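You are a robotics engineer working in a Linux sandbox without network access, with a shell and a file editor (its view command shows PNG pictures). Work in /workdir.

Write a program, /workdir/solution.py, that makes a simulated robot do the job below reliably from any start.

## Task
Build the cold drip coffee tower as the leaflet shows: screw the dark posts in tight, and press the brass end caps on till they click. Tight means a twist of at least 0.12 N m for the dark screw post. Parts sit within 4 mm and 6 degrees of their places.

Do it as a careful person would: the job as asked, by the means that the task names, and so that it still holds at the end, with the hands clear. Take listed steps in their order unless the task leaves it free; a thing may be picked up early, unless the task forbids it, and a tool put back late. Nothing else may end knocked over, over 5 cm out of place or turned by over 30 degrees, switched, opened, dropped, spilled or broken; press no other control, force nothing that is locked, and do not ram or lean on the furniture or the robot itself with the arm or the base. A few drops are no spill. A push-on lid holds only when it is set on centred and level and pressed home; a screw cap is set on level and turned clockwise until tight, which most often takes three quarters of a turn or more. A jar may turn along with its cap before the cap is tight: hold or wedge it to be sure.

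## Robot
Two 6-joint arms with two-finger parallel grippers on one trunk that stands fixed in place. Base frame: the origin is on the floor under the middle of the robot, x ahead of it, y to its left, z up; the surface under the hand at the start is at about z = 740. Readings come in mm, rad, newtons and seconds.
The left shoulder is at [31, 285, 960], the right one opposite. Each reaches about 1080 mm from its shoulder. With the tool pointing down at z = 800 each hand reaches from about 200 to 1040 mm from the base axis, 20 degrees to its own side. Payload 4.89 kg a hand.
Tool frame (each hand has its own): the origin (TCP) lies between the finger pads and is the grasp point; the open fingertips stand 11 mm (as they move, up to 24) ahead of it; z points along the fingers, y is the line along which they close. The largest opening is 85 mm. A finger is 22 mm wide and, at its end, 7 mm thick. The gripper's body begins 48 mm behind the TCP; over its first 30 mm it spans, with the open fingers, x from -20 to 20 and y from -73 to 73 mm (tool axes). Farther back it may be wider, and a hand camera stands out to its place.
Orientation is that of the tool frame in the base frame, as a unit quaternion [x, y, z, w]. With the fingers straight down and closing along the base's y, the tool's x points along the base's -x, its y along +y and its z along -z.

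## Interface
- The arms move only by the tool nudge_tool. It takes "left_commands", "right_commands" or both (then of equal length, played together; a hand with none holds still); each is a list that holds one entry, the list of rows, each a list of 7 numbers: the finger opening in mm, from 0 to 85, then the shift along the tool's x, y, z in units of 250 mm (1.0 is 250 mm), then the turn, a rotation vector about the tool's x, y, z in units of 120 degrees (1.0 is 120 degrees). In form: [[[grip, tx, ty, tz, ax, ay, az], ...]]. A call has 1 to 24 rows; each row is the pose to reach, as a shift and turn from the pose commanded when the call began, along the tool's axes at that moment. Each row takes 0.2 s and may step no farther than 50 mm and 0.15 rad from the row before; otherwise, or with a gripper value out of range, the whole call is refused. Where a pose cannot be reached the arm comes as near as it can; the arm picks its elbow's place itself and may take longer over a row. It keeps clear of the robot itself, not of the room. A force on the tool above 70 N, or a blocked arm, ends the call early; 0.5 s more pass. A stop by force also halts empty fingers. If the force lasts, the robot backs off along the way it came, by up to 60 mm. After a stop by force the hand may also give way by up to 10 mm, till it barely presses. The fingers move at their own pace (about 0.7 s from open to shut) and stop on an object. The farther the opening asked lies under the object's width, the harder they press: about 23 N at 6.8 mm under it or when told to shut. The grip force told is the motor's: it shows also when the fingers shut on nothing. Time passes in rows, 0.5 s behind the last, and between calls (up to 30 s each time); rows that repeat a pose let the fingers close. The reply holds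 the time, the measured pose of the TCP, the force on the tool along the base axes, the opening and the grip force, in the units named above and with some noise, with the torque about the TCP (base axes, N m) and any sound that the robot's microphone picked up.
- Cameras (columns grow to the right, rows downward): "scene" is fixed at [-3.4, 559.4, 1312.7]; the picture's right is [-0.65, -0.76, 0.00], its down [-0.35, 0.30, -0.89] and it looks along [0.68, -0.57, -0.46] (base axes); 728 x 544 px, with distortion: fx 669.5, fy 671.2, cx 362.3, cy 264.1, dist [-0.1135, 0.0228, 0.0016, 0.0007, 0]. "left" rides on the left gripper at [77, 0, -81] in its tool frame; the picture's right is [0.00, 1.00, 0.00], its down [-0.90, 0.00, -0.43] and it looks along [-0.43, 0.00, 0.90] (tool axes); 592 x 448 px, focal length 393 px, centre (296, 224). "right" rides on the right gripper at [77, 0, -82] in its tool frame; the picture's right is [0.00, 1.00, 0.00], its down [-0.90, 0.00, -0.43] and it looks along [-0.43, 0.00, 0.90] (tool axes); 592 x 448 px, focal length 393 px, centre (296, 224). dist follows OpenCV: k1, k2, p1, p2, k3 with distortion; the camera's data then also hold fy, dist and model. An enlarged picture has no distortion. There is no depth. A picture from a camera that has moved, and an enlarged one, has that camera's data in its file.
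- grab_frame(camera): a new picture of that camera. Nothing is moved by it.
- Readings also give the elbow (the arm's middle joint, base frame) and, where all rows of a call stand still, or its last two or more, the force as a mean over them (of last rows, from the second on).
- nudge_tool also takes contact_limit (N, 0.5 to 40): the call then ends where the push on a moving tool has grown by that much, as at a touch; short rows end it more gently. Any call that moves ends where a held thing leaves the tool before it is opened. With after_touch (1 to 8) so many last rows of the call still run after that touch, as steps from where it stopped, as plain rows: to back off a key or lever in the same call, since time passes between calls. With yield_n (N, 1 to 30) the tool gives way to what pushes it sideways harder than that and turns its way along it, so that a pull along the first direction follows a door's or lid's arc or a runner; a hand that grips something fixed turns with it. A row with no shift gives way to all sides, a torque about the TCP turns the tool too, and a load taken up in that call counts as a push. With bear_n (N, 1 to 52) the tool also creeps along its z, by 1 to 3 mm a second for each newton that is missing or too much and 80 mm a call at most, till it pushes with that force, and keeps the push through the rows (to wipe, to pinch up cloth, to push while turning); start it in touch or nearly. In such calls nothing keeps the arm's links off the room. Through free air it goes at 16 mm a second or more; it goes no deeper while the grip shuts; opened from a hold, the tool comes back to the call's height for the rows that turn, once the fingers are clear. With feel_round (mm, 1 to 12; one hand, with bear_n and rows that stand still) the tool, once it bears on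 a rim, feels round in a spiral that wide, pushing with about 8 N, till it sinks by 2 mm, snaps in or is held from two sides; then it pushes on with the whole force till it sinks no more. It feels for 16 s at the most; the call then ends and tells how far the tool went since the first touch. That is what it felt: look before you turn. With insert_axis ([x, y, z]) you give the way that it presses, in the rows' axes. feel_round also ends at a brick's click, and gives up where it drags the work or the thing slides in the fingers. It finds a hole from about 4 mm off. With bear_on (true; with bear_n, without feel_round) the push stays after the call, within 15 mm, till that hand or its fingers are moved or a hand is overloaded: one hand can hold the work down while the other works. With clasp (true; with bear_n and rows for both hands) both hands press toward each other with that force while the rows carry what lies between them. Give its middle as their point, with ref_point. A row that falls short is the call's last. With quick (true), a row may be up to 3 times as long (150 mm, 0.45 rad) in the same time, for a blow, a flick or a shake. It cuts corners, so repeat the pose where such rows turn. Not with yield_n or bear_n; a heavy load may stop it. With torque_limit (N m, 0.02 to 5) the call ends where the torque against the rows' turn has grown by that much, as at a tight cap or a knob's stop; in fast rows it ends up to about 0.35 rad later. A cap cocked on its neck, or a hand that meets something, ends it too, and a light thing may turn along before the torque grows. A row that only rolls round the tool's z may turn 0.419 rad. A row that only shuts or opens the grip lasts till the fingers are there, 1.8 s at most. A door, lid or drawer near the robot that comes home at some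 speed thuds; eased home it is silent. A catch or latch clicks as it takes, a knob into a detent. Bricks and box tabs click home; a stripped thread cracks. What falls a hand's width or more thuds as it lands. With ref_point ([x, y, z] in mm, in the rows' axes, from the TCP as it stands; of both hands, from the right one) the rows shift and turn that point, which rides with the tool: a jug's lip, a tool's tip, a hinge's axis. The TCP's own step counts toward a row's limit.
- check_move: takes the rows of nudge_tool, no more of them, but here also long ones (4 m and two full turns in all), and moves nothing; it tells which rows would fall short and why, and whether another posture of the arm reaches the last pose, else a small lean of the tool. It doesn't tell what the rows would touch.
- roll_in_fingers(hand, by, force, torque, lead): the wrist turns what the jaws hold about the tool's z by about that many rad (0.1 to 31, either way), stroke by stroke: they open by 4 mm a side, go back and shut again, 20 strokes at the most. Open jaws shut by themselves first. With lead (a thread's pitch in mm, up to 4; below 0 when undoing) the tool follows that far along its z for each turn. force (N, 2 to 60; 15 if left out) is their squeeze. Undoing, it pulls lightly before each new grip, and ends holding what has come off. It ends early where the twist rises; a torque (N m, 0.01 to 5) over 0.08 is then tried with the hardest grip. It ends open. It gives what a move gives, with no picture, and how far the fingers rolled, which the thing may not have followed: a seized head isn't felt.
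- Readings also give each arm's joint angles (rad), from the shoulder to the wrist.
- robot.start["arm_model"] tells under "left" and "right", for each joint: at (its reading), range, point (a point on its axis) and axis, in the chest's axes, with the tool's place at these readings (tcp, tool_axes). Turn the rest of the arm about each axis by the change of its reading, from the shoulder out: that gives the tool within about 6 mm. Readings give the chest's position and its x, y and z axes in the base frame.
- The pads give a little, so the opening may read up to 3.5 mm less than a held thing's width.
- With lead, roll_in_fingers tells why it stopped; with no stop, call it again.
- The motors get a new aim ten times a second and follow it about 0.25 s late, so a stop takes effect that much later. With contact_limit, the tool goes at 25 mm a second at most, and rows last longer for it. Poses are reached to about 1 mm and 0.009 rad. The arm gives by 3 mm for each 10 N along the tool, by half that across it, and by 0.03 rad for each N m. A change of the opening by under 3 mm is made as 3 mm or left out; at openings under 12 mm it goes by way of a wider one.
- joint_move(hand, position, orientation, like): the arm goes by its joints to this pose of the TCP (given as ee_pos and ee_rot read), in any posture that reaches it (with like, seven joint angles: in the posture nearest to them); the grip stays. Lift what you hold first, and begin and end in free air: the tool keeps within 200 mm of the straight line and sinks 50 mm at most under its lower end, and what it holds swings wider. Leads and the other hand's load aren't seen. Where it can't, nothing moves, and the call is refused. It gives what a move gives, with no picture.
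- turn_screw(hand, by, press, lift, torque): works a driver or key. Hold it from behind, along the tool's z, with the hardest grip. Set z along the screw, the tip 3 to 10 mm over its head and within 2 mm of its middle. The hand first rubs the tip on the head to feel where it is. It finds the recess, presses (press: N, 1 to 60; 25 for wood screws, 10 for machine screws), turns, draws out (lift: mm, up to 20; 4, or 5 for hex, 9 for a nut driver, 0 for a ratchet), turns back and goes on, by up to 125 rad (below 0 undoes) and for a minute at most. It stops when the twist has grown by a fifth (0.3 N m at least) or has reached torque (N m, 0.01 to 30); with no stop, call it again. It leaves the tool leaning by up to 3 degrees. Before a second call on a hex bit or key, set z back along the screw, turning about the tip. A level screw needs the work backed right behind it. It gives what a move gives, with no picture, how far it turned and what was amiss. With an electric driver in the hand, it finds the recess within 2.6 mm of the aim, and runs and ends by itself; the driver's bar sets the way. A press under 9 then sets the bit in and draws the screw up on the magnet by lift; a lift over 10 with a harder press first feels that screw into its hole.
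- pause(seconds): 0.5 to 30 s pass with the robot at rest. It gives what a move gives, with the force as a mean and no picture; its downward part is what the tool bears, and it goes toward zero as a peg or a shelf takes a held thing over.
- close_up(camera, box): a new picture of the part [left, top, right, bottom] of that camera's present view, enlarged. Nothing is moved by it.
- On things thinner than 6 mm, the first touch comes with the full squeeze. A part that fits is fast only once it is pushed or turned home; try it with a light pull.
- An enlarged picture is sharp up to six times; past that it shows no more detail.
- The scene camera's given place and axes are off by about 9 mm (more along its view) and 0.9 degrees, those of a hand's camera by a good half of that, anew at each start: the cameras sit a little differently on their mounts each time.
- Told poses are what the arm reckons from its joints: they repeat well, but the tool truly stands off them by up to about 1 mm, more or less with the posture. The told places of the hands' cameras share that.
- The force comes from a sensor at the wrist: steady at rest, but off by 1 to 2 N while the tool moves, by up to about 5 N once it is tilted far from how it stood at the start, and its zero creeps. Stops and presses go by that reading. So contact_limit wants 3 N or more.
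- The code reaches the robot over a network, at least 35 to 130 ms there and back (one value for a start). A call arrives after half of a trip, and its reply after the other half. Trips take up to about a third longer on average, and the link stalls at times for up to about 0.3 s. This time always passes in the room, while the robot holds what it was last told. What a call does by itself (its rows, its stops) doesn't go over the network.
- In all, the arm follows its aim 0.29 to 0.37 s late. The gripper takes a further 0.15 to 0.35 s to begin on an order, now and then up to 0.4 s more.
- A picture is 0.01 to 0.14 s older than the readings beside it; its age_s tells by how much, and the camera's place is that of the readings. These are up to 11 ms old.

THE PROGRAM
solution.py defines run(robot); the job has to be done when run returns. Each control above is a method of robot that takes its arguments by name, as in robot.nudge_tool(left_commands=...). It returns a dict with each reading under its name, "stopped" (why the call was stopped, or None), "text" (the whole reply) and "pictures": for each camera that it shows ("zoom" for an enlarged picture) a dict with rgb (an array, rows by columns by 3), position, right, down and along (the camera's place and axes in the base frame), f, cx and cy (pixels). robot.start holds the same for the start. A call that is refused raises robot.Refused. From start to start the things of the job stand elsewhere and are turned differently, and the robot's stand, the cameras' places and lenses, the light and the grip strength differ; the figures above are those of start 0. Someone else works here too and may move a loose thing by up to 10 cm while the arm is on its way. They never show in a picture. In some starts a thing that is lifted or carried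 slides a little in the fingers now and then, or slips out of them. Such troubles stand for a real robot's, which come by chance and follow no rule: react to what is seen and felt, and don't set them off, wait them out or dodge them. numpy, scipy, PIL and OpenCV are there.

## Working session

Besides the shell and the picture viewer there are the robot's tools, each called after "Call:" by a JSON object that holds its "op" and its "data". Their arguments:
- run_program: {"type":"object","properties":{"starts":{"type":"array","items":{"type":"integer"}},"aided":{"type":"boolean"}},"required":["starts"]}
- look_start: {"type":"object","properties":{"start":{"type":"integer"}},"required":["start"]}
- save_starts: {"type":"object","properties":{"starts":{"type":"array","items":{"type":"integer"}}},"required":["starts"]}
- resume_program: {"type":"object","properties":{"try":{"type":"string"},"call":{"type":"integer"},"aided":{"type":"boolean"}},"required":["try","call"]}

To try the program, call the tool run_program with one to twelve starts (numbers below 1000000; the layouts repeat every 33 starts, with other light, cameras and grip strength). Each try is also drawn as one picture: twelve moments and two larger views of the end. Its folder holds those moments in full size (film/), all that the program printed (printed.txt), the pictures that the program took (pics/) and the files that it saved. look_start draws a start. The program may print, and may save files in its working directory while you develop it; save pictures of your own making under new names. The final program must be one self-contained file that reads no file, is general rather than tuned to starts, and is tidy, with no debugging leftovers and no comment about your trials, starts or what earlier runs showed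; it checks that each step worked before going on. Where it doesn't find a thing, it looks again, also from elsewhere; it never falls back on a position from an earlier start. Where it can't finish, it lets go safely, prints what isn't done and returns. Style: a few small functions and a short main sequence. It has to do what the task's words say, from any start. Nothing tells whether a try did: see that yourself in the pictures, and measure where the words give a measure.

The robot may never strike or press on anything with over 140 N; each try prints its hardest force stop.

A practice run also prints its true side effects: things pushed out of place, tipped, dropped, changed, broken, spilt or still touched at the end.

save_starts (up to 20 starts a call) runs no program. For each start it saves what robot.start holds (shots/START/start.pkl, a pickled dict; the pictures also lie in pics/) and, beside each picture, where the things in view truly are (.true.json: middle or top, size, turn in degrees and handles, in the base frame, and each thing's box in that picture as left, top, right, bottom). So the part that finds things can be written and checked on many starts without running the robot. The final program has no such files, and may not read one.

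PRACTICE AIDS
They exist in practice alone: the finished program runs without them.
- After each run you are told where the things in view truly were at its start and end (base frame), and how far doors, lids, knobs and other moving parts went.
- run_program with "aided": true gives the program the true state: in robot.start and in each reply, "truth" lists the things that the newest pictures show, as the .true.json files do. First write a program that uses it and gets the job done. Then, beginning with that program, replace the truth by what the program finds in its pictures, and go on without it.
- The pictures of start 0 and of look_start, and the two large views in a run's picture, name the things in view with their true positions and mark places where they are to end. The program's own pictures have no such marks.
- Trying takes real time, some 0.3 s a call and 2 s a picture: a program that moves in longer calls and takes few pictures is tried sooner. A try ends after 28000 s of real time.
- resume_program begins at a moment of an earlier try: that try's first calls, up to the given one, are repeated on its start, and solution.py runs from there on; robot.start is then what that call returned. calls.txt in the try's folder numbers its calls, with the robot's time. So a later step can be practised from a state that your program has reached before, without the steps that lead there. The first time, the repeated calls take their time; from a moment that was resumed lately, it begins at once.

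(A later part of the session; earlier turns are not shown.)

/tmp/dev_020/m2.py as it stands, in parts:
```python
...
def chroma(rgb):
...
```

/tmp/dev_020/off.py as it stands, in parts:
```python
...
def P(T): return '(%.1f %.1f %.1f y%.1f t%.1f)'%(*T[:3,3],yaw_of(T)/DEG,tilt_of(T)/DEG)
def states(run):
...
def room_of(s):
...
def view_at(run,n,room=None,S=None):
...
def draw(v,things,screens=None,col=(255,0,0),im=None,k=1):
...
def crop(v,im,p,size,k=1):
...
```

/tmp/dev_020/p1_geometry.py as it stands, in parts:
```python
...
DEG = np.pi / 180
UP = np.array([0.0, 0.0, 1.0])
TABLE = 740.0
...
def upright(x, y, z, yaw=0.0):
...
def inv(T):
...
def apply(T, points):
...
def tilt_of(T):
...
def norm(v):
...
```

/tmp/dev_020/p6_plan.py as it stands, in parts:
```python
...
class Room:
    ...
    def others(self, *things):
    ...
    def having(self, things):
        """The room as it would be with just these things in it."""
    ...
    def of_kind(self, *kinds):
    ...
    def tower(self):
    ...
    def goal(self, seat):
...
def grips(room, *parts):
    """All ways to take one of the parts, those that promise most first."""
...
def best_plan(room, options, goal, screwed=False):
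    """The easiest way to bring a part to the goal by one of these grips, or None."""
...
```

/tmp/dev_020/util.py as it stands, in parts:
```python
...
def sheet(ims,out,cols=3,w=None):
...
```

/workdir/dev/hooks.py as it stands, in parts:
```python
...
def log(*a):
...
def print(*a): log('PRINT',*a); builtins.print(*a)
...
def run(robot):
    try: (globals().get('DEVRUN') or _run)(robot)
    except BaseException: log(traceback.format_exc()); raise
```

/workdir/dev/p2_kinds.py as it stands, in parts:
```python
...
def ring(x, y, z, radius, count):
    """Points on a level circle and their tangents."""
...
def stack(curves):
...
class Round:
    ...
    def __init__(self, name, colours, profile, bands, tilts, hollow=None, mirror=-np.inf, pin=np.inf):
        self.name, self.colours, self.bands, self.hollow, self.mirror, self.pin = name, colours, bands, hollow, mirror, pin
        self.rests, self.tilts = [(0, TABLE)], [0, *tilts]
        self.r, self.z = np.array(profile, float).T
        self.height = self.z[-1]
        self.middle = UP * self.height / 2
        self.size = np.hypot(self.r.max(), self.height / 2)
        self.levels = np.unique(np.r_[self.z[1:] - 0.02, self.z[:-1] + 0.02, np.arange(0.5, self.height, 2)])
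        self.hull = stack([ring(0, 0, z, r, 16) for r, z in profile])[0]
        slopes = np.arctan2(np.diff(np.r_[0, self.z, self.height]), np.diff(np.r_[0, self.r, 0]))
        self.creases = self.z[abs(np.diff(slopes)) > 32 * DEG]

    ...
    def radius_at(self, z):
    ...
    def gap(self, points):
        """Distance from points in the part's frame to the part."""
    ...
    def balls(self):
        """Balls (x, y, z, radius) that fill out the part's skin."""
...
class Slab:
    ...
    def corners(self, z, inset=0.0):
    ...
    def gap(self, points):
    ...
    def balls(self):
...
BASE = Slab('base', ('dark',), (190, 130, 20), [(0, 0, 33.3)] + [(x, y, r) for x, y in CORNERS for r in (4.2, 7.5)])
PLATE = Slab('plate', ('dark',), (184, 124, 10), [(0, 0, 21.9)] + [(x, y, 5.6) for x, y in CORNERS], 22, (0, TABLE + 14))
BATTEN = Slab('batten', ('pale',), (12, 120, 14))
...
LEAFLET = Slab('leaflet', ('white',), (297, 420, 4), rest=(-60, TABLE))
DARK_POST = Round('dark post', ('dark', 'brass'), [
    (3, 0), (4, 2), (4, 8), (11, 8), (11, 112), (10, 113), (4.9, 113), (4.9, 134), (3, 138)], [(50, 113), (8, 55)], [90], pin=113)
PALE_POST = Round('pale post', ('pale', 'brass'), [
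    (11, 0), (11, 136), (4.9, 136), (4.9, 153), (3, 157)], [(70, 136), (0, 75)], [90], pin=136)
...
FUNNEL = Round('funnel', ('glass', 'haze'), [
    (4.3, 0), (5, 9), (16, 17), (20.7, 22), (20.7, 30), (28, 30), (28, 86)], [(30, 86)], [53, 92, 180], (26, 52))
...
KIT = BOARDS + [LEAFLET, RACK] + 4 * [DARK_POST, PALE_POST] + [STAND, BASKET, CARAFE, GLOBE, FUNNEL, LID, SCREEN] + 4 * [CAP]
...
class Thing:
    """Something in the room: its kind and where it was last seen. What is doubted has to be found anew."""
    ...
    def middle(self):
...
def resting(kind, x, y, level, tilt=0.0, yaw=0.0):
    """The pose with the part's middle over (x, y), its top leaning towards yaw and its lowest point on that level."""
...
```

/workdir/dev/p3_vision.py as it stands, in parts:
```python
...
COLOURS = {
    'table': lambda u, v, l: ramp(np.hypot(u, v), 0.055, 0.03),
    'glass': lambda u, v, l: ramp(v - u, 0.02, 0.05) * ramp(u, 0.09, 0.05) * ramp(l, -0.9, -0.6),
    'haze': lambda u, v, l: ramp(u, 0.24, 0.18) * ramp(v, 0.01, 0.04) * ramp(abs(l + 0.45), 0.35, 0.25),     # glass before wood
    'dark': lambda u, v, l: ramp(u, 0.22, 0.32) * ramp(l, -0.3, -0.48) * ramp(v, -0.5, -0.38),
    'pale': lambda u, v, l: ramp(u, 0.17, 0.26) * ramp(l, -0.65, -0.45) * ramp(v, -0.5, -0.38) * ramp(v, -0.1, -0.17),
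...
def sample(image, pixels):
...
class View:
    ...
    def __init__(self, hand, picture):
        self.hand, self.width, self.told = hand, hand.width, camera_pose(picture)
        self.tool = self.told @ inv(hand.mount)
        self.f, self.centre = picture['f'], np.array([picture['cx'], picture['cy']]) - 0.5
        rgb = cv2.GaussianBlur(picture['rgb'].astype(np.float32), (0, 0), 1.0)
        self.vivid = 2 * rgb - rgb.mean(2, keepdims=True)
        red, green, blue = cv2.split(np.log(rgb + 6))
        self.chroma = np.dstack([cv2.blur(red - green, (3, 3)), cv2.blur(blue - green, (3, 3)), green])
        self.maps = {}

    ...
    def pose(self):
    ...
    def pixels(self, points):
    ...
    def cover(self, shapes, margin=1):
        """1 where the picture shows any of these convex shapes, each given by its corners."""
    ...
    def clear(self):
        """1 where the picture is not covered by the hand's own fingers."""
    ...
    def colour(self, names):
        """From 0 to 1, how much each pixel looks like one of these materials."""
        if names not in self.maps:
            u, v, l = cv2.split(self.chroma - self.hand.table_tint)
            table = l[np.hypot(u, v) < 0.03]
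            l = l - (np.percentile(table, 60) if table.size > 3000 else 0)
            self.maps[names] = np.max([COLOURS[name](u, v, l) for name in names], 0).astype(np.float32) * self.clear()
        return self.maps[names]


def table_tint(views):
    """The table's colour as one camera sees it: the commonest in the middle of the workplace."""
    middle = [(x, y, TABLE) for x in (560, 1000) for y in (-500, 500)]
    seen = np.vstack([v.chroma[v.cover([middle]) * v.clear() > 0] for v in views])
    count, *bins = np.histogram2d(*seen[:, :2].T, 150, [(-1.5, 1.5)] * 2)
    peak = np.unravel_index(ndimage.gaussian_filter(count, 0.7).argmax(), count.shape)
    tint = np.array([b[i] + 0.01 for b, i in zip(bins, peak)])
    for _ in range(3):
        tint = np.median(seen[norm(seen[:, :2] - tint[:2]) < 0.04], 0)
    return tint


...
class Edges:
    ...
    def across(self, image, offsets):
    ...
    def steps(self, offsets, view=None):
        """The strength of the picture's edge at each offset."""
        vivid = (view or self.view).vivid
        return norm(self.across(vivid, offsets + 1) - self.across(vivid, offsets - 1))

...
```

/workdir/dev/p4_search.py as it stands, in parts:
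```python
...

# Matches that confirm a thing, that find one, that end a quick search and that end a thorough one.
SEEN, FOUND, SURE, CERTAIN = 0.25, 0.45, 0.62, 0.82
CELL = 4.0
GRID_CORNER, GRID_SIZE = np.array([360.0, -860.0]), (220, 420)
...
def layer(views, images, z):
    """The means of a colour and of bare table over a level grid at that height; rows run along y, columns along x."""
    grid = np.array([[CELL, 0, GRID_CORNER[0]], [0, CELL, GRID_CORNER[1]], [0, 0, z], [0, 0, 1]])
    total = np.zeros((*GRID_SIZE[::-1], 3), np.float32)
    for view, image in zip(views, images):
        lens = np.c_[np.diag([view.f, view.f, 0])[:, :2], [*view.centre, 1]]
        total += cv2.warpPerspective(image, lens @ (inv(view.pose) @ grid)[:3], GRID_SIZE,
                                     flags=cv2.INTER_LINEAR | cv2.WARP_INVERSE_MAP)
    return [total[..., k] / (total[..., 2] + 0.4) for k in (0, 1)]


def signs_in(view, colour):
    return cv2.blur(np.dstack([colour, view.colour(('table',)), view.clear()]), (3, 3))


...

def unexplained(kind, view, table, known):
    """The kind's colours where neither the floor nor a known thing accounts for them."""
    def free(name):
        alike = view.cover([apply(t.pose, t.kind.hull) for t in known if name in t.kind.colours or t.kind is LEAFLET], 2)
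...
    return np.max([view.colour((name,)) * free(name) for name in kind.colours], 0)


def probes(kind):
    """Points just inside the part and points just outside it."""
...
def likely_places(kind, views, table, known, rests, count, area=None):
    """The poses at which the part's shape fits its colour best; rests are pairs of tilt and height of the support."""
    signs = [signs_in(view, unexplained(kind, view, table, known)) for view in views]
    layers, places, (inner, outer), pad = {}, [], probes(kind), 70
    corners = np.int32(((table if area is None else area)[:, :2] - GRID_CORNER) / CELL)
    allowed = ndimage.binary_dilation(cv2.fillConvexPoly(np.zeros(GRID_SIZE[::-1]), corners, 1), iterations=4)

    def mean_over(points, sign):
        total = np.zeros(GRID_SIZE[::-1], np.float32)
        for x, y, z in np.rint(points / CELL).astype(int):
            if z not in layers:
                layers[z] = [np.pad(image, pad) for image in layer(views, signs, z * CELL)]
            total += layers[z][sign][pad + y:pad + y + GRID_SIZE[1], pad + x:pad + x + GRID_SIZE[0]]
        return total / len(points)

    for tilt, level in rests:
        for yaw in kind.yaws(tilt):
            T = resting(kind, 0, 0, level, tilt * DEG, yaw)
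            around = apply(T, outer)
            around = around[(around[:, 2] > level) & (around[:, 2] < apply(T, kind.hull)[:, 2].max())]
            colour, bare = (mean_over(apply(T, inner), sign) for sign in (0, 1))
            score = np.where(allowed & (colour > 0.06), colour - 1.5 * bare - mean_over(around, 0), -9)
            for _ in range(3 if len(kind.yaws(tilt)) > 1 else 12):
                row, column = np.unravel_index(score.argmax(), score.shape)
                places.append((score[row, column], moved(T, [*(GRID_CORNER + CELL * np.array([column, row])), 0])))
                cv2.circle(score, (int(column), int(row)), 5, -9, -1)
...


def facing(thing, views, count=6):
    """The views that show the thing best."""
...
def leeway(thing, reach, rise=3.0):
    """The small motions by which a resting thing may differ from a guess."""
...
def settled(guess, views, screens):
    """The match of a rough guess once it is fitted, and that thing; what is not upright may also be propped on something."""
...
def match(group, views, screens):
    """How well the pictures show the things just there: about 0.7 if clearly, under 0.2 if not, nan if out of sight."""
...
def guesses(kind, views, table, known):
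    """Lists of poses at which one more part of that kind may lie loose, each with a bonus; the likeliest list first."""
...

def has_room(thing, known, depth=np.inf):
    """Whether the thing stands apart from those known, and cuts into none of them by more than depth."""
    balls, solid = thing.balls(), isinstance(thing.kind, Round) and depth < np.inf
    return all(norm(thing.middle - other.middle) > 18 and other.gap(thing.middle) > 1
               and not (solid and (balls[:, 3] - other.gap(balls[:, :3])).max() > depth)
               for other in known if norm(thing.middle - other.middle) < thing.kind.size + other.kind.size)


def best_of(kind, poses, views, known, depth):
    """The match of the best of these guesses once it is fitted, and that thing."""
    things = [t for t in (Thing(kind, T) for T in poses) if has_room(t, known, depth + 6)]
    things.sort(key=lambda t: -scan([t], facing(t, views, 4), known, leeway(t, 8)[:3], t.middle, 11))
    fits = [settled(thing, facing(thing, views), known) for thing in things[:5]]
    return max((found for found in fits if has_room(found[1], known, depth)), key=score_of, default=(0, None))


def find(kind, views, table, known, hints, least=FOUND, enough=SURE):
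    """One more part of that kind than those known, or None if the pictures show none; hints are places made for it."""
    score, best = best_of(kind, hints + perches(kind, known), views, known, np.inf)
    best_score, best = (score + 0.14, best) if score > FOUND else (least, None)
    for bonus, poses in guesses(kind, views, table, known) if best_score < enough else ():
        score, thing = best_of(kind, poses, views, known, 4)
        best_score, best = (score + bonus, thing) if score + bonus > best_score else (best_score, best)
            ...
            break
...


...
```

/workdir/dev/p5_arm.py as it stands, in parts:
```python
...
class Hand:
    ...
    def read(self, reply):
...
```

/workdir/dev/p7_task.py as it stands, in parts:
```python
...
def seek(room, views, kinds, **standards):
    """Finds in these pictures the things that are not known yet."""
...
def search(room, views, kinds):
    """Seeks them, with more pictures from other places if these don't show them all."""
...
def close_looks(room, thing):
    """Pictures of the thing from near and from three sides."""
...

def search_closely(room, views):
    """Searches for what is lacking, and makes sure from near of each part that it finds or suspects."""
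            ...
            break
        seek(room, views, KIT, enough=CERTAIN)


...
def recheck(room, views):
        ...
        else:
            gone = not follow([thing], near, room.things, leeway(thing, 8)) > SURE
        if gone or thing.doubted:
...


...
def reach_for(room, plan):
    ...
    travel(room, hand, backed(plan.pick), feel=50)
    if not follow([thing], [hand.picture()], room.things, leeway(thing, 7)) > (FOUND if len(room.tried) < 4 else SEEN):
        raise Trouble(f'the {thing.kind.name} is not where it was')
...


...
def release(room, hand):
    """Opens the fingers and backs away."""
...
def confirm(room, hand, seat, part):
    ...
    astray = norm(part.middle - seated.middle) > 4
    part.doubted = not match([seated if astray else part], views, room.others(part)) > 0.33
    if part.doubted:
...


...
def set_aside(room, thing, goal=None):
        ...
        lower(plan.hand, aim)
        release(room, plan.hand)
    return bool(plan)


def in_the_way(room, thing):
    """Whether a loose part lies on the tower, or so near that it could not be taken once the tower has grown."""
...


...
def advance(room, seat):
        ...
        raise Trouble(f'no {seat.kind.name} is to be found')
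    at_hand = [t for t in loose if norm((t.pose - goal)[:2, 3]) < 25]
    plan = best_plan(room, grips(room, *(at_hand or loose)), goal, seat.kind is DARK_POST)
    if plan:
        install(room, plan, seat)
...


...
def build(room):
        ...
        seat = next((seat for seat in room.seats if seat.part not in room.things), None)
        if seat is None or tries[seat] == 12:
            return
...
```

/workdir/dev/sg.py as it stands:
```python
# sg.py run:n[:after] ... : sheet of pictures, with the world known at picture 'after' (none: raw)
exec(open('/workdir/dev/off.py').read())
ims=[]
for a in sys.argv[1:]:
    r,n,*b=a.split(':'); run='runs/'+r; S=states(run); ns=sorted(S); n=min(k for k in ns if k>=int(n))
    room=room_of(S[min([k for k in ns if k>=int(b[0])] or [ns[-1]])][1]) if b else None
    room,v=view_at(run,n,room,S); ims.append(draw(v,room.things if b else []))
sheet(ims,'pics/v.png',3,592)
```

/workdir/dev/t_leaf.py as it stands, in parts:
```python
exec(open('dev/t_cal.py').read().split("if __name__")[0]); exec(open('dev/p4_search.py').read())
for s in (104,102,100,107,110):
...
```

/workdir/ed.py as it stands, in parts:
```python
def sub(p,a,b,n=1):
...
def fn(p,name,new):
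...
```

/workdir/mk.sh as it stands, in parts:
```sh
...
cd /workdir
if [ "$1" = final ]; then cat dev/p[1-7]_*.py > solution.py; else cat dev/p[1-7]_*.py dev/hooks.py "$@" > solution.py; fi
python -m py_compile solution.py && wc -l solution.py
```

```bash
cd /workdir && cat > dev/t_b.py <<'E'
exec(open('/workdir/dev/off.py').read())
def world(run,n0,n1):
    run='runs/'+run; S=states(run); ns=[k for k in sorted(S) if n0<=k<=n1]; room=room_of(S[ns[0]][1]); V=[view_at(run,k,room,S)[1] for k in ns]; return room,V
room,V=world('021_start3',603,640)
t=Thing(FUNNEL,upright(844,-136,875)); N=facing(t,V); print('true',match([t],N,room.things),settled(t,N,room.things)[0],t.middle,has_room(t,room.things,4),[(v.n,round(match([t],[v],room.things),2)) for v in N])
for b,poses in guesses(FUNNEL,V,room.table,room.things):
    d=[norm(apply(T,FUNNEL.middle)-t.middle)+30*tilt_of(T) for T in poses]; t0=time.time(); s,x=best_of(FUNNEL,poses,V,room.things,4); print(len(poses),d and (np.argmin(d),round(min(d))),round(s,2),x and P(x.pose),round(time.time()-t0))
sheet([draw(v,[t],room.things) for v in N],'pics/v.png',3,500)
room,V=world('021_start16',176,214)
for b,poses in guesses(DARK_POST,V,room.table,room.things):
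    t0=time.time(); s,x=best_of(DARK_POST,poses,V,room.things,4); print(len(poses),round(s,2),x and (x.middle.round(),x.pose[:3,2].round(2)),round(time.time()-t0))
E
python dev/t_b.py
```

```text
true 0.7629232703314107 0.8017148692488252 [ 843.65352239 -136.23664188  918.        ] True [(621, np.float64(0.82)), (611, np.float64(0.71)), (619, np.float64(0.62)), (613, nan), (630, nan), (640, nan)]
12 (np.int64(9), 146) 0 None 0
90 (np.int64(76), 166) 0 None 0
0 [] 0 None 0
25 (np.int64(16), 152) 0 None 2
0 [] 0 None 0
25 (np.int64(20), 172) 0.26 (978.2 -235.2 815.6 y16.0 t92.5) 3
25 (np.int64(23), 42) 0.43 (827.8 -169.0 906.8 y111.1 t89.5) 3
60 (np.int64(38), 210) 0 None 0
60 (np.int64(4), 190) 0 None 1
12 0.56 (array([ 466., -775.,  809.]), array([0., 0., 1.])) 0
84 0.65 (array([683., 172., 759.]), array([ 0.94,  0.32, -0.14])) 2
8 0 None 2
25 0.27 (array([ 686., -125.,  773.]), array([-1.  ,  0.01, -0.05])) 3
25 0.22 (array([614., 135., 775.]), array([-0.73, -0.69, -0.02])) 3
25 0 None 2
25 0.14 (array([ 709., -258.,  790.]), array([-0.98, -0.17,  0.07])) 2
60 0.65 (array([683., 172., 759.]), array([ 0.94,  0.32, -0.14])) 3
60 0.61 (array([ 463., -759.,  825.]), array([-0.07,  0.54, -0.84])) 2
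```

```bash
cd /workdir && cat > /tmp/e.py <<'E'
import sys; sys.path.insert(0,'/workdir')
from ed import *
sub('p2_kinds.py','''        self.hull = stack([ring(0, 0, z, r, 16)''','''        self.end_for_end = pose(2 * UP * np.average(np.arange(self.height), weights=self.radius_at(np.arange(self.height)) ** 4), (0, np.pi, 0))
        self.hull = stack([ring(0, 0, z, r, 16)''')
sub('p4_search.py','''    return max((found for found in fits if has_room(found[1], known, depth))''','''    if fits and isinstance(kind, Round) and 0.2 < tilt_of(max(fits, key=score_of)[1].pose) < np.pi - 0.2:
        thing = Thing(kind, max(fits, key=score_of)[1].pose @ kind.end_for_end)
        fits.append(settled(thing, facing(thing, views), known))
    return max((found for found in fits if has_room(found[1], known, depth))''')
fn('p4_search.py','signs_in','''
def signs_in(view, colour, telling=1):
    return cv2.blur(np.dstack([colour, telling * view.colour(('table',)), telling * view.clear()]), (3, 3))
''')
fn('p4_search.py','unexplained','''
def unexplained(kind, view, table, known):
    """The kind's colours where neither the floor nor a known thing accounts for them, and where their lack tells anything."""
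    def free(name):
        alike = view.cover([apply(t.pose, t.kind.hull) for t in known if name in t.kind.colours or t.kind is LEAFLET], 2)
        return (1 - alike) * (1 if name in ('glass', 'brass', 'coffee') else view.cover([table]))
    colour = np.max([view.colour((name,)) * free(name) for name in kind.colours], 0)
    return colour, np.max([colour, free(kind.colours[0]), view.colour(('table',))], 0)
''')
sub('p4_search.py',"signs_in(view, unexplained(kind, view, table, known))","signs_in(view, *unexplained(kind, view, table, known))")
E
python /tmp/e.py; python dev/t_b.py; python dev/sv.py 021_start16 214 @466,-775
```

```text
true 0.7629232703314107 0.8017148692488252 [ 843.65352239 -136.23664188  918.        ] True [(621, np.float64(0.82)), (611, np.float64(0.71)), (619, np.float64(0.62)), (613, nan), (630, nan), (640, nan)]
12 (np.int64(10), 145) 0 None 0
90 (np.int64(88), 163) 0.39 (1070.8 -74.4 774.2 y78.1 t112.2) 1
0 [] 0 None 0
25 (np.int64(14), 179) 0.26 (958.7 -87.4 808.0 y164.0 t93.4) 1
0 [] 0 None 0
25 (np.int64(13), 172) 0.21 (956.9 -213.4 818.8 y43.1 t91.6) 3
25 (np.int64(8), 44) 0.46 (813.8 -114.0 907.0 y142.6 t91.8) 3
60 (np.int64(39), 206) 0 None 0
60 (np.int64(50), 185) 0 None 2
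12 0.56 (array([ 466., -775.,  809.]), array([0., 0., 1.])) 0
84 0.65 (array([683., 172., 759.]), array([ 0.94,  0.32, -0.14])) 3
14 0.26 (array([ 646., -249.,  833.]), array([0., 0., 1.])) 2
25 0 None 3
25 0.28 (array([600., 112., 777.]), array([ 0.53,  0.84, -0.12])) 3
25 0 None 3
25 0.14 (array([ 709., -258.,  790.]), array([-0.98, -0.17,  0.07])) 3
60 0.65 (array([683., 172., 759.]), array([ 0.94,  0.32, -0.14])) 3
60 0.63 (array([ 467., -778.,  827.]), array([ 0.06, -0.25,  0.97])) 2
```

View /workdir/pics/v.png

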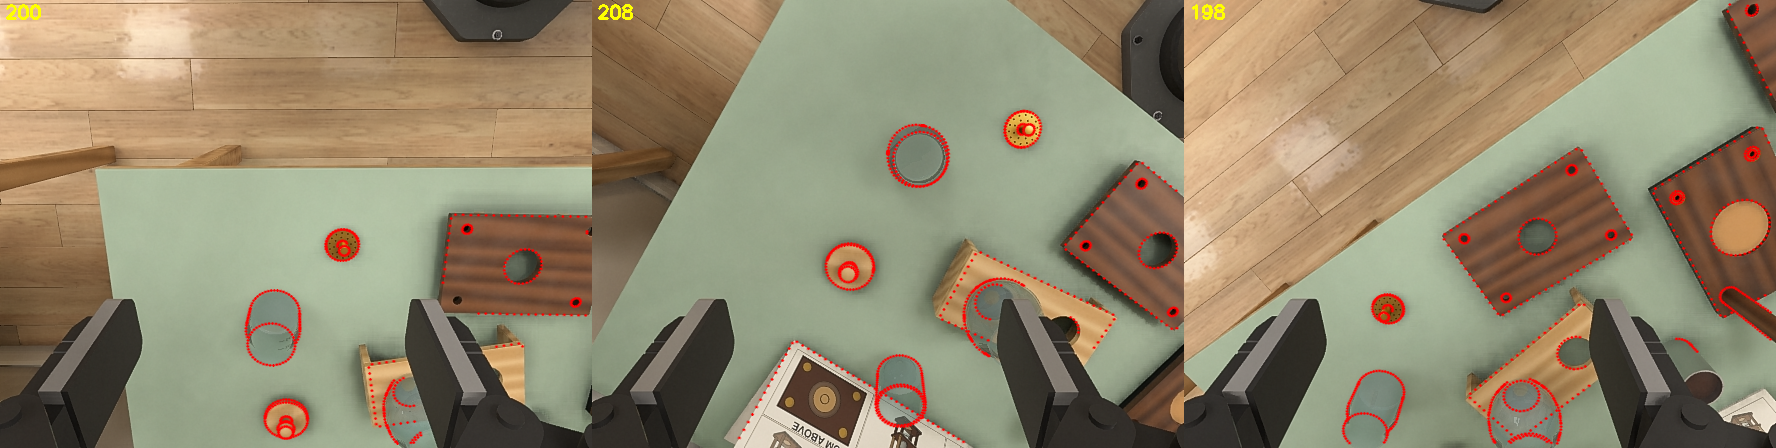

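```bash
cd /workdir && cat > dev/t_b.py <<'E'
exec(open('/workdir/dev/off.py').read())
def world(run,n0,n1):
    run='runs/'+run; S=states(run); ns=[k for k in sorted(S) if n0<=k<=n1]; room=room_of(S[ns[0]][1]); V=[view_at(run,k,room,S)[1] for k in ns]; return room,V
room,V=world('021_start3',603,640)
t=Thing(FUNNEL,upright(844,-136,875)); inner,outer=probes(FUNNEL); ims=[]
for v in V:
    sg=signs_in(v,*unexplained(FUNNEL,v,room.table,room.things)); a=sample(sg,v.pixels(apply(t.pose,inner))[None])[0].mean(0)
    if a[2]>.05: print(v.n,a.round(2)); ims.append(crop(v,(sg*255).astype(np.uint8),t.middle,100))
p=room.of_kind(PLATE); p=max(p,key=lambda t:t.middle[2]); top=apply(p.pose,PLATE.corners(10))
print([P(T) for T in likely_places(FUNNEL,V,room.table,room.things,[(0,875)],12,top)])
room,V=world('021_start16',176,214)
t=Thing(DARK_POST,resting(DARK_POST,669,167,740,80*DEG,-161*DEG)); N=facing(t,V); s,x=settled(t,N,room.things); print(s,x.middle,x.pose[:3,2],has_room(x,room.things,4),[(o.kind.name,(x.balls()[:,3]-o.gap(x.balls()[:,:3])).max().round(1)) for o in room.of_kind(PLATE,BATTEN)])
ims+=[crop(v,draw(v,[x],room.things),x.middle,100) for v in N[:3]]
sheet(ims,'pics/v.png',5,300)
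E
python dev/t_b.py
```

```text
611 [0.8  0.04 0.85]
613 [0.04 0.   0.06]
619 [0.52 0.02 0.57]
621 [0.78 0.07 0.95]
['(844.0 -132.0 875.0 y0.0 t0.0)', '(856.0 -112.0 875.0 y0.0 t0.0)', '(832.0 -112.0 875.0 y0.0 t0.0)', '(824.0 -136.0 875.0 y0.0 t0.0)', '(864.0 -136.0 875.0 y0.0 t0.0)', '(848.0 -152.0 875.0 y0.0 t0.0)', '(880.0 -108.0 875.0 y0.0 t0.0)', '(856.0 -80.0 875.0 y0.0 t0.0)', '(836.0 -92.0 875.0 y0.0 t0.0)', '(888.0 -84.0 875.0 y0.0 t0.0)', '(808.0 -120.0 875.0 y0.0 t0.0)', '(816.0 -96.0 875.0 y0.0 t0.0)']
0.7901230167631904 [666.43576065 166.6130103  760.9192052 ] [-0.93483554 -0.31571712  0.1624968 ] False [('plate', np.float64(-325.2)), ('plate', np.float64(4.9)), ('batten', np.float64(-461.4)), ('batten', np.float64(-361.5)), ('batten', np.float64(-83.7)), ('batten', np.float64(-4.2))]
```

View /workdir/pics/v.png

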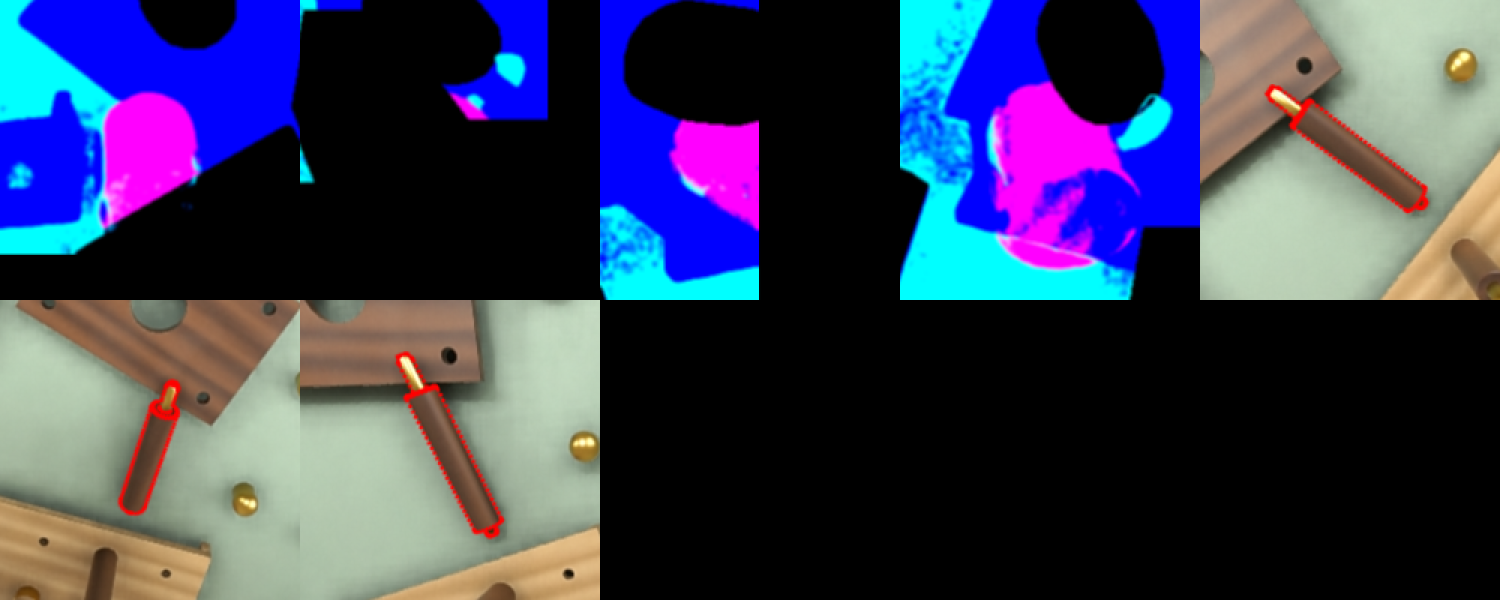

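```bash
cd /workdir && cat > /tmp/e.py <<'E'
import sys; sys.path.insert(0,'/workdir')
from ed import *
sub('p2_kinds.py','''        slopes = np.arctan2''','''        self.skin = stack([ring(0, 0, z, self.radius_at(z), 12) for z in self.levels])[0]
        slopes = np.arctan2''')
fn('p4_search.py','has_room','''
def has_room(thing, known, depth=np.inf):
    """Whether the thing stands apart from those known, and cuts into none of them by more than depth."""
    skin = apply(thing.pose, thing.kind.skin) if isinstance(thing.kind, Round) and depth < np.inf else thing.middle
    return all(norm(thing.middle - other.middle) > 18 and other.gap(thing.middle) > 1 and other.gap(skin).min() > -depth
               for other in known if norm(thing.middle - other.middle) < thing.kind.size + other.kind.size)
''')
sub('p4_search.py',"score, thing = best_of(kind, poses, views, known, 4)","score, thing = best_of(kind, poses, views, known, 3.5)")
sub('p4_search.py','''    return [T for score, T in sorted(places, key=score_of, reverse=True)[:count] if score > -9]''','''    places.sort(key=score_of, reverse=True)
    best_of_each_tilt = {round(tilt_of(place[1]), 2): place for place in places[count:][::-1]}
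    return [T for score, T in places[:count] + list(best_of_each_tilt.values()) if score > -9]''')
sub('p7_task.py',"seek(room, views, KIT, enough=CERTAIN)","seek(room, views, KIT, least=FAIR, enough=CERTAIN)")
sub('p7_task.py',"> (FOUND if len(room.tried) < 4 else SEEN):","> (FAIR if len(room.tried) < 4 else SEEN):")
sub('p7_task.py',"room.others(part)) > 0.33","room.others(part)) > FAIR")
sub('p4_search.py','''# Matches that confirm a thing, that find one, that end a quick search and that end a thorough one.
SEEN, FOUND, SURE, CERTAIN = 0.25, 0.45, 0.62, 0.82
''','''# Matches that hint at a thing, that prove it from near and from afar, and that end a quick and a thorough search.
SEEN, FAIR, FOUND, SURE, CERTAIN = 0.25, 0.36, 0.45, 0.62, 0.82
''')
E
python /tmp/e.py; (python dev/t_find.py 021_start16:176:214 021_start3:603:640 021_start13:372:430 > /tmp/b.txt 2>&1 & cat dev/t_survey.py > /tmp/a.txt; wait); cat /tmp/a.txt /tmp/b.txt
```

```text
exec(open('/workdir/dev/off.py').read())
NAMES={'base':'tower base','plate':'tower plate','dark post':'dark screw','pale post':'pale long','cap':'end cap','lid':'lid','globe':'water globe'}
def cmp(t,T):
    c=[x for x in T if NAMES.get(t.kind.name,t.kind.name) in x['name']]
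    if not c or t.kind in (CAP,DARK_POST): return ''
    d=min((t.middle-x['centre'] for x in c),key=norm)
    return '' if norm(d)<3.5 else '!%.0f'%norm(d)
for run in sys.argv[1:]:
    s=int(run.split('start')[1]); S=states(run); ns=sorted(S); room=room_of(S[ns[0]][1]); t0=time.time()
    V=[view_at(run,n,room,S)[1] for n in ns if S[n][1]['floor']>TABLE]; C=[view_at(run,n,room,S)[1] for n in ns if S[n][1]['floor']==TABLE][:8]
    calls=[V[:18],V[18:]]
    sweep=lambda room,again=False: (print('AGAIN') if again else None) or (calls.pop(0) if calls else [])
    look=lambda room,hand,*a: [C.pop(0)] if C else []
    make_way=lambda *a:0
    first_survey(room); T=truth(s%33)
    print(s,'%.0fs'%(time.time()-t0),[k.name for k in lacking(room,KIT)],' '.join('%s%.0f%s'%(t.kind.name[:3],100*match([t],facing(t,V[:18]),room.things),cmp(t,T)) for t in room.things if t.kind is not BATTEN),flush=True)
    pickle.dump(dict(S[ns[0]][1],things=[(t.kind.name,t.pose) for t in room.things],table=room.table,floor=TABLE,hands=[dict(d,mount_error=h.mount_error,table_tint=h.table_tint) for d,h in zip(S[ns[0]][1]['hands'],room.hands)]),open(f'/workdir/worlds/{s%33}.pkl','wb'))
    sheet([draw(v,room.things) for v in V[:18]],f'pics/f{s}.png',5,384)
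021_start16:176:214 18 [('dark post', [666.0, 167.0, 761.0], 'y-161.4 t80.8)', '0.79'), ('globe', [749.0, -402.0, 811.0], '0 y-80.8 t0.0)', '0.63')] lack [] 7s
021_start3:603:640 18 [('globe', [846.0, -369.0, 811.0], '.0 y61.0 t0.0)', '0.62'), ('funnel', [844.0, -136.0, 918.0], '5.0 y0.0 t0.0)', '0.80')] lack [] 18s
021_start13:372:430 27 [('dark post', [771.0, 52.0, 771.0], 'y-154.9 t89.4)', '0.57'), ('dark post', [733.0, -27.0, 769.0], '3 y-9.4 t90.6)', '0.48')] lack [] 79s
```

```bash
cd /workdir && python - <<'E'
import sys; sys.path.insert(0,'/workdir')
from ed import *
sub('p7_task.py',"leeway(thing, 8)) > SURE","leeway(thing, 8)) > (FOUND + SURE) / 2")
sub('t_survey.py',"    make_way=lambda *a:0\n","    make_way=lambda *a:0\n    close_looks=lambda room,t:print('close',t.kind.name) or []\n")
E
(python dev/t_survey.py runs/020_start{7,8,14,19,20} runs/021_start{3,6} runs/018_start15 > /tmp/a.txt 2>&1 & python dev/t_survey.py runs/020_start{22,23,31} runs/021_start{9,11,13,16} runs/018_start10 > /tmp/b.txt 2>&1; wait); cat /tmp/a.txt /tmp/b.txt
```

```text
7 42s [] pla95 pla92 bas90 lea84 rac90 dar76 pal78 dar74 pal78 dar74 pal73 dar68 pal73 sta73 bas76 car88 glo75 fun88 lid84 scr93 cap92 cap92 cap90 cap89
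8 43s [] pla91 bas86 pla91 lea85 rac94 dar77 pal78 dar77 pal78 dar76 pal76 dar76 pal76 sta72 bas75 car92 glo61 fun79 lid82 scr91 cap93 cap93 cap91 cap90
14 46s [] pla93 pla84 bas92 lea84 rac86 dar77 pal74 dar70 pal75 dar67 pal74 dar62 pal70 sta66 bas75 car89 glo62 fun90 lid81 scr94 cap92 cap91 cap87 cap84
19 247s [] pla96 pla91 bas91 lea82 rac92 dar79 pal76 dar78 pal75 dar76 pal70 dar75 pal71 sta76 bas76 car82 glo76 fun78 lid85 scr91 cap94 cap92 cap92 cap90
20 30s [] pla94 pla93 bas92 lea80 rac87 dar81 pal76 dar82 pal76 dar77 pal77 dar75 pal77 sta70 bas73 car89 glo76 fun72 lid86 scr94 cap94 cap94 cap92 cap88
3 31s [] pla96 pla92 bas91 lea85 rac86 dar78 pal76 dar76 pal77 dar74 pal76 dar69 pal73 sta72 bas80 car88 glo62 fun87 lid83 scr94 cap91 cap90 cap93 cap89
6 30s [] pla90 pla89 bas85 lea82 rac92 dar74 pal79 dar76 pal77 dar73 pal75 dar74 pal73 sta71 bas83 car93 glo61 fun82 lid81 scr89 cap88 cap85 cap81 cap80
15 35s [] pla91 pla93 bas87 lea82 rac91 dar75 pal76 dar72 pal77 dar73 pal76 dar69 pal68 sta66 bas73 car89 glo73 fun75 lid83 scr94 cap91 cap87 cap88 cap88
22 38s [] bas87 pla91 pla92 lea80 rac90 dar79 pal78 dar75 pal76 dar75 pal79 dar75 pal65 sta70 bas79 car89 glo73 fun86 lid83 scr89 cap92 cap92 cap91 cap87
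23 39s [] pla92 pla92 bas83 lea85 rac84 dar74 pal74 dar70 pal66 dar70 pal67 dar65 pal61 sta64 bas74 car83 glo68 fun80 lid80 scr85 cap89 cap88 cap85 cap77
31 34s [] pla95 pla87 bas84 lea86 rac89 dar72 pal75 dar73 pal78 dar71 pal77 dar66 pal72 sta75 bas76 car85 glo65 fun65 lid86 scr86 cap92 cap89 cap88 cap87
9 44s [] pla84 bas81 pla93 lea75 rac91 dar80 pal78 dar77 pal79 dar76 pal79 dar75 pal78 sta73 bas78 car87 glo82 fun74 lid85 scr95 cap93 cap91 cap89 cap88bash:  3669 Killed                     python dev/t_survey.py runs/020_start{22,23,31} runs/021_start{9,11,13,16} runs/018_start10 > /tmp/b.txt 2>&1
```

```bash
cd /workdir && free -m | head -2; python - <<'E'
import sys; sys.path.insert(0,'/workdir')
from ed import *
sub('p3_vision.py','''        self.chroma = np.dstack([cv2.blur(red - green, (3, 3)), cv2.blur(blue - green, (3, 3)), green])
''','''        self.chroma = np.dstack([cv2.blur(red - green, (3, 3)), cv2.blur(blue - green, (3, 3)), green]).astype(np.float16)
''')
sub('p3_vision.py',"u, v, l = cv2.split(self.chroma - self.hand.table_tint)","u, v, l = cv2.split(self.chroma - np.float32(self.hand.table_tint))")
sub('p3_vision.py','''np.max([COLOURS[name](u, v, l) for name in names], 0).astype(np.float32) * self.clear()
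        return self.maps[names]''','''np.uint8(255 * np.max([COLOURS[name](u, v, l) for name in names], 0) * self.clear())
        return self.maps[names] / np.float32(255)''')
sub('p3_vision.py',"seen = np.vstack([v.chroma[v.cover([middle]) * v.clear() > 0] for v in views])","seen = np.vstack([v.chroma[v.cover([middle]) * v.clear() > 0] for v in views]).astype(np.float32)")
E
cat >> dev/t_survey.py <<'E'
import resource; print('peak MB',resource.getrusage(resource.RUSAGE_SELF).ru_maxrss//1024)
E
(python dev/t_survey.py runs/021_start{11,13} > /tmp/a.txt 2>&1 & python dev/t_survey.py runs/021_start16 runs/018_start10 > /tmp/b.txt 2>&1; wait); cat /tmp/a.txt /tmp/b.txt; ls runs/021_start5 runs/021_start12 2>&1 | head; tail -3 runs/021_start5/log.txt runs/021_start12/log.txt | cut -c1-200
```

```text
               total        used        free      shared  buff/cache   available
Mem:            3984         383        3230          13         599        3600
11 42s [] pla90 pla93 bas91 lea88 rac88 dar78 pal80 dar76 pal78 dar77 pal76 dar73 pal76 sta70 bas77 car86 glo64 fun76 lid85 scr94 cap92 cap92 cap92 cap87
13 40s [] pla92 pla89 bas80 lea78 rac94 dar79 pal81 dar76 pal79 dar75 pal76 dar73 pal72 sta68 bas76 car83 glo61 fun78 lid82 scr91 cap92 cap90 cap89 cap86
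peak MB 1898
16 35s [] pla93 bas85 pla88 lea79 rac92 dar78 pal73 dar72 pal79 dar70 pal73 dar68 pal70 sta77 bas84 car86 glo66 fun81 lid84 scr90 cap92 cap91 cap91 cap88
10 44s [] pla91 pla89 bas85 lea87 rac79 dar80 pal76 dar73 pal77 dar71 pal77 dar73 pal71 sta70 bas77 car88 glo64 fun75 lid83 scr92 cap91 cap90 cap88 cap91
peak MB 1026
runs/021_start12:
log.txt
pics
printed.txt
solution.py
states.pkl

runs/021_start5:
log.txt
picstail: option used in invalid context -- 3
```

```bash
cd /workdir && python - <<'E'
import sys; sys.path.insert(0,'/workdir')
from ed import *
sub('p3_vision.py',"self.vivid = 2 * rgb - rgb.mean(2, keepdims=True)","self.vivid = np.int16(8 * (2 * rgb - rgb.mean(2, keepdims=True)))     # in eighths of a level")
sub('p3_vision.py',"return norm(self.across(vivid, offsets + 1) - self.across(vivid, offsets - 1))","return norm(self.across(vivid, offsets + 1) - self.across(vivid, offsets - 1)) / 8")
sub('p4_search.py',"return cv2.blur(np.dstack([colour, telling * view.colour(('table',)), telling * view.clear()]), (3, 3))","return np.uint8(255 * cv2.blur(np.dstack([colour, view.colour(('table',)), telling * view.clear()]), (3, 3)))")
sub('p4_search.py',"return [total[..., k] / (total[..., 2] + 0.4) for k in (0, 1)]","return [total[..., k] / (total[..., 2] + 100) for k in (0, 1)]")
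sub('t_survey.py',"C=[view_at(run,n,room,S)[1] for n in ns if S[n][1]['floor']==TABLE][:8]","C=[view_at(run,n,room,S)[1] for n in [n for n in ns if S[n][1]['floor']==TABLE][:8]]")
sub('hooks.py',"    except BaseException: log(traceback.format_exc()); raise","    except BaseException: log(traceback.format_exc()); raise\n    import resource; log('peak MB',resource.getrusage(resource.RUSAGE_SELF).ru_maxrss//1024)")
E
(python dev/t_survey.py runs/021_start{11,13} > /tmp/a.txt 2>&1 & python dev/t_find.py 021_start16:176:214 021_start3:603:640 > /tmp/b.txt 2>&1; wait); cat /tmp/a.txt /tmp/b.txt; ./lg.sh 021_start6 955 1020; ./lg.sh 021_start11 913 1012 | head -20;  ./lg.sh 021_start13 128 212 | head -20
```

```text
11 30s [] pla90 pla93 bas91 lea88 rac88 dar77 pal81 dar78 pal78 dar77 pal76 dar72 pal76 sta70 bas76 car86 glo64 fun75 lid85 scr94 cap92 cap92 cap92 cap87
13 24s [] pla92 pla89 bas80 lea78 rac94 dar79 pal81 dar76 pal79 dar75 pal76 dar73 pal72 sta69 bas76 car82 glo63 fun78 lid82 scr91 cap92 cap90 cap89 cap87
peak MB 362
021_start16:176:214 18 [('dark post', [666.0, 167.0, 761.0], 'y-161.6 t80.7)', '0.79')] lack [] 7s
021_start3:603:640 18 [('funnel', [844.0, -136.0, 918.0], '5.0 y0.0 t0.0)', '0.80')] lack [] 18s
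c955] find lid (993.5 -247.6 771.4 y58.7 t133.9) 0.78 10.1s
c955] best_plan lid NONE 
c955] best_plan lid NONE 
c955] best_plan lid NONE 
c955] best_plan lid NONE 
c955] best_plan lid NONE 
c955] best_plan lid cost 9.5 right w58 hc4.7 from (993.5 -247.6 771.4 y58.7 t133.9) pick (983.0 -258.6 773.8 y59 t44) lift 35 place (617.0 -360.0 764.4 y-0 t-60) drop 35 strok
c959] follow lid 1 0.67 moved [ 1.4 1.4 -0.2] [-0.3 0.2 0. ] (994.9 -246.1 771.1 y58.7 t133.5) TRUE[-1.4 -1.1 -0.1] t134
c969] inspect_load lid slid 0.0 nominal TRUE[ 0.5 -0.1 1.8] t31 
c972] lower high -2.0 
c974] set_aside lid True 1.1s
c974] best_plan lid cost 3.7 right w22 hc2.4 from (611.7 -360.7 748.4 y0.2 t30.1) pick (599.1 -360.5 787.1 y0 t0) lift 35 place (728.5 43.5 1137.8 y161 t-30) drop 35 stroke 0.
c976] follow base 11 0.66 moved [-0.7 -0.1 0. ] [0. 0. 0.1] (735.9 40.5 740.0 y25.7 t0.0) TRUE[0.1 0.5 0. ] t0
c980] follow lid 1 0.39 moved [ 4.3 5.8 -3.3] [ 0. 2.9 -0.1] (615.2 -354.9 744.7 y0.0 t27.2) TRUE[ 2.8 -0.2 -3.3] t0
c980] PRINT Trouble: the lid is not where it was.
c1018] find lid (609.4 -355.3 740.0 y0.0 t0.0) 0.82 1.3s
c913] find globe (866.4 -237.2 748.0 y-84.0 t0.0) 0.70 19.9s
c913] find cap (822.6 126.1 750.9 y59.5 t87.0) 0.88 3.7s
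c913] best_plan cap cost 4.6 left w22 hc2.4 from (625.6 518.1 740.0 y0.0 t0.0) pick (620.2 516.7 769.6 y15 t30) lift 35 place (956.3 57.4 1050.6 y-28 t30) drop 35 stroke 0.0 2
c917] follow base 11 0.80 moved [ 0. -0.7 0. ] [0. 0. 0.2] (890.5 7.1 740.0 y1.7 t0.0) TRUE[-0.5 0.9 0. ] t0
c921] follow cap 1 0.85 moved [-0.7 -0.1 0. ] (624.9 518.0 740.0 y0.0 t0.0) 
c930] inspect_load cap slid 0.0 nominal 
c930] follow base 11 0.72 moved [-0.9 1.4 0. ] [ 0. 0. -0.4] (889.6 8.5 740.0 y1.3 t0.0) TRUE[ 0.4 -0.5 0. ] t0
c934] lower high 1.1 
c937] press_home True 
c940] follow base 11 0.69 moved [0.5 0.7 0. ] [ 0. 0. -0.9] (890.1 9.2 740.0 y0.4 t0.0) TRUE[-0.1 -1.2 0. ] t0
c940] follow cap 1 0.82 moved [-0.7 0.2 0. ] (959.9 55.3 1021.0 y1.3 t0.0) 
c940] install DONE cap (961.8 54.8 1021.0 y0.4 t0.0) 2.4s
c940] best_plan cap cost 6.2 left w22 hc4.1 from (822.6 126.1 750.9 y59.5 t87.0) pick (837.8 152.0 771.6 y60 t-27) lift 35 place (800.0 -31.5 1052.0 y-15 t60) drop 35 stroke 0
c947] follow cap 1 0.79 moved [ 0.1 0.2 -0.2] [ 0.1 -0.1 0.5] (822.8 126.2 750.6 y60.0 t86.9) 
c952] PRINT Trouble: the part slipped out of the fingers.
c990] find cap (826.8 131.6 740.0 y0.0 t0.0) 0.59 1.1s
c1000] find cap (821.2 121.7 749.9 y55.7 t86.0) 0.85 3.8s
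c1000] best_plan cap cost 6.4 left w22 hc4.1 from (821.2 121.7 749.9 y55.7 t86.0) pick (837.9 146.2 771.1 y56 t-26) lift 35 place (801.2 -34.7 1052.0 y-13 t60) drop 35 stroke 
c1004] follow base 11 0.80 moved [ 0.2 -0.7 0. ] [0. 0. 0.2] (890.7 7.2 740.0 y1.8 t0.0) TRUE[-0.7 0.8 0. ] t0
c1009] follow cap 1 0.77 moved [0.1 0.4 0. ] [ 0.1 -0.1 -0.5] (821.3 122.1 749.9 y55.2 t85.9) 
c128] find dark post (827.9 94.7 770.3 y45.3 t90.2) 0.48 20.6s
c128] find globe (773.4 -305.5 748.0 y-88.8 t0.0) 0.68 21.1s
c128] best_plan funnel cost 6.4 left w56 hc1.0 from (905.3 41.0 740.0 y0.0 t0.0) pick (905.3 49.9 797.2 y-90 t30) lift 135 place (791.5 6.4 902.2 y-56 t30) drop 55 stroke 0.0 
c128] best_plan dark post cost 3.0 right w22 hc0.0 from (780.9 225.5 752.0 y-88.9 t0.0) pick (779.5 224.0 857.3 y46 t30) lift 55 place (880.5 6.3 857.3 y79 t30) drop 115 strok
c130] follow base 1 0.89 moved [ 0.8 -0.9 0. ] [ 0. 0. -0.1] (797.2 -1.9 740.0 y-25.9 t0.0) TRUE[-1.2 -1.1 0. ] t0
c134] follow dark post 1 0.72 moved [ 2.5 -0.9 0. ] (783.5 224.6 752.0 y-88.9 t0.0) 
c143] inspect_load dark post slid 0.0 nominal 
c143] follow base 1 0.77 moved [-0.7 0.8 0. ] [ 0. 0. -0.1] (796.6 -1.1 740.0 y-26.0 t0.0) TRUE[-0.6 -1.9 0. ] t0
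c149] lower high -0.4 
c194] screw_tight done twist 0.26 
c197] follow base 1 0.73 moved [ 0.6 -0. 0. ] [0. 0. 0.8] (797.1 -1.1 740.0 y-25.2 t0.0) TRUE[-1.1 -0.9 0. ] t0
c197] follow dark post 1 0.78 moved [1.7 1.6 0. ] (882.7 9.3 752.0 y-26.0 t0.0) 
c197] install DONE dark post (881.4 8.9 752.0 y-25.2 t0.0) 1.9s
c197] best_plan dark post cost 2.7 left w22 hc0.0 from (780.0 281.5 752.0 y-88.9 t0.0) pick (775.2 278.7 853.2 y31 t30) lift 55 place (837.9 -74.4 853.2 y20 t30) drop 55 strok
c200] follow base 2 0.90 moved [-1.4 2. 0. ] (795.7 0.9 740.0 y-25.2 t0.0) TRUE[ 0.3 -2.9 0. ] t0
c204] follow dark post 1 0.67 moved [-0.2 -0.1 0. ] (779.8 281.4 752.0 y-88.9 t0.0) TRUE[ 1.2 -2.4 0. ] t0
c212] TUMBLE dark post (831.6 -9.3 837.0 y21.8 t0.1)
```

```bash
cd /workdir && cat > /tmp/e.py <<'E'
import sys; sys.path.insert(0,'/workdir')
from ed import *
fn('p7_task.py','search_closely','''
def examine(room, views, parts):
    """Adds close pictures of these parts to the views, and finds anew how they lie."""
    for part in parts:
        views += close_looks(room, part)
    room.things = room.others(*parts)
    seek(room, views, KIT, least=FAIR, enough=CERTAIN)


def search_closely(room, views):
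    """Searches for what is lacking, and makes sure from near of each part that it finds or suspects."""
    known, visited = list(room.things), []
    search(room, views, KIT)
    for _ in range(4):
        found = list(room.things)
        seek(room, views, KIT, least=SEEN)
        unsure = [t for t in room.others(*known) if isinstance(t.kind, Round)
                  and all(norm(t.middle - place) > 40 for place in visited)]
        room.things = [t for t in room.things if t in found or t in unsure]
        if not unsure:
            return
        visited += [t.middle for t in unsure]
        examine(room, views, unsure)
''')
sub('p7_task.py','''        release(room, plan.hand)
    return bool(plan)''','''        release(room, plan.hand)
        examine(room, [], room.things[-1:])
    return bool(plan)''')
fn('p7_task.py','in_the_way','''
def off_base(room, thing):
    """How far beside the base the thing is; 0 or less if it is on or over it."""
    return BASE.gap(apply(inv(room.tower()[0].pose), thing.middle) * [1, 1, 0])


def in_the_way(room, thing):
    """Whether a loose part lies on the tower, or so near that it could not be taken once the tower has grown."""
    empty = [seat for seat in room.seats if seat.part not in room.things]
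    turn = next((k for k, seat in enumerate(empty) if seat.kind is thing.kind), 0)
    if turn == 0 or off_base(room, thing) > 150:
        return False
    grown = [Thing(seat.kind, room.goal(seat)) for seat in empty[:turn]]
    later = room.having(room.things + grown)
    return off_base(room, thing) <= 0 or not (thing.kind is PALE_POST or best_plan(later, grips(later, thing), room.goal(empty[turn])))
''')
sub('p7_task.py','''    at_hand = [t for t in loose if norm((t.pose - goal)[:2, 3]) < 25]
    plan = best_plan(room, grips(room, *(at_hand or loose)), goal, seat.kind is DARK_POST)
''','''    loose = [t for t in loose if norm((t.pose - goal)[:2, 3]) < 25] or [t for t in loose if off_base(room, t) <= 0] or loose
    plan = best_plan(room, grips(room, *loose), goal, seat.kind is DARK_POST)
''')
sub('p7_task.py',"tries[seat] == 12","tries[seat] == 20")
E
python /tmp/e.py; ./mk.sh dev/x_tumble.py
cat > tl.sh <<'E'
#!/bin/bash
# tl.sh run... : troubles, drops and finds
for r in "$@"; do echo "== $r"; grep "TUMBLE\|PRINT\|swing_of\|set_aside\|\] find\|peak\|Error" runs/$r/log.txt | awk -F'|' '{print $3}' | awk '{n=substr($1,2)+0; if(n>57)print}' | sed 's/PRINT Trouble: //; s/the part slipped out of the fingers./SLIP/; s/\.[0-9]\([ )]\)/\1/g; s/ [0-9]*\.[0-9]s$//; s/  */ /g; s/ *$//' | cut -c1-90 | tr '\n' '|'; echo; done
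E
chmod +x tl.sh
```

```text
1864 solution.py
```

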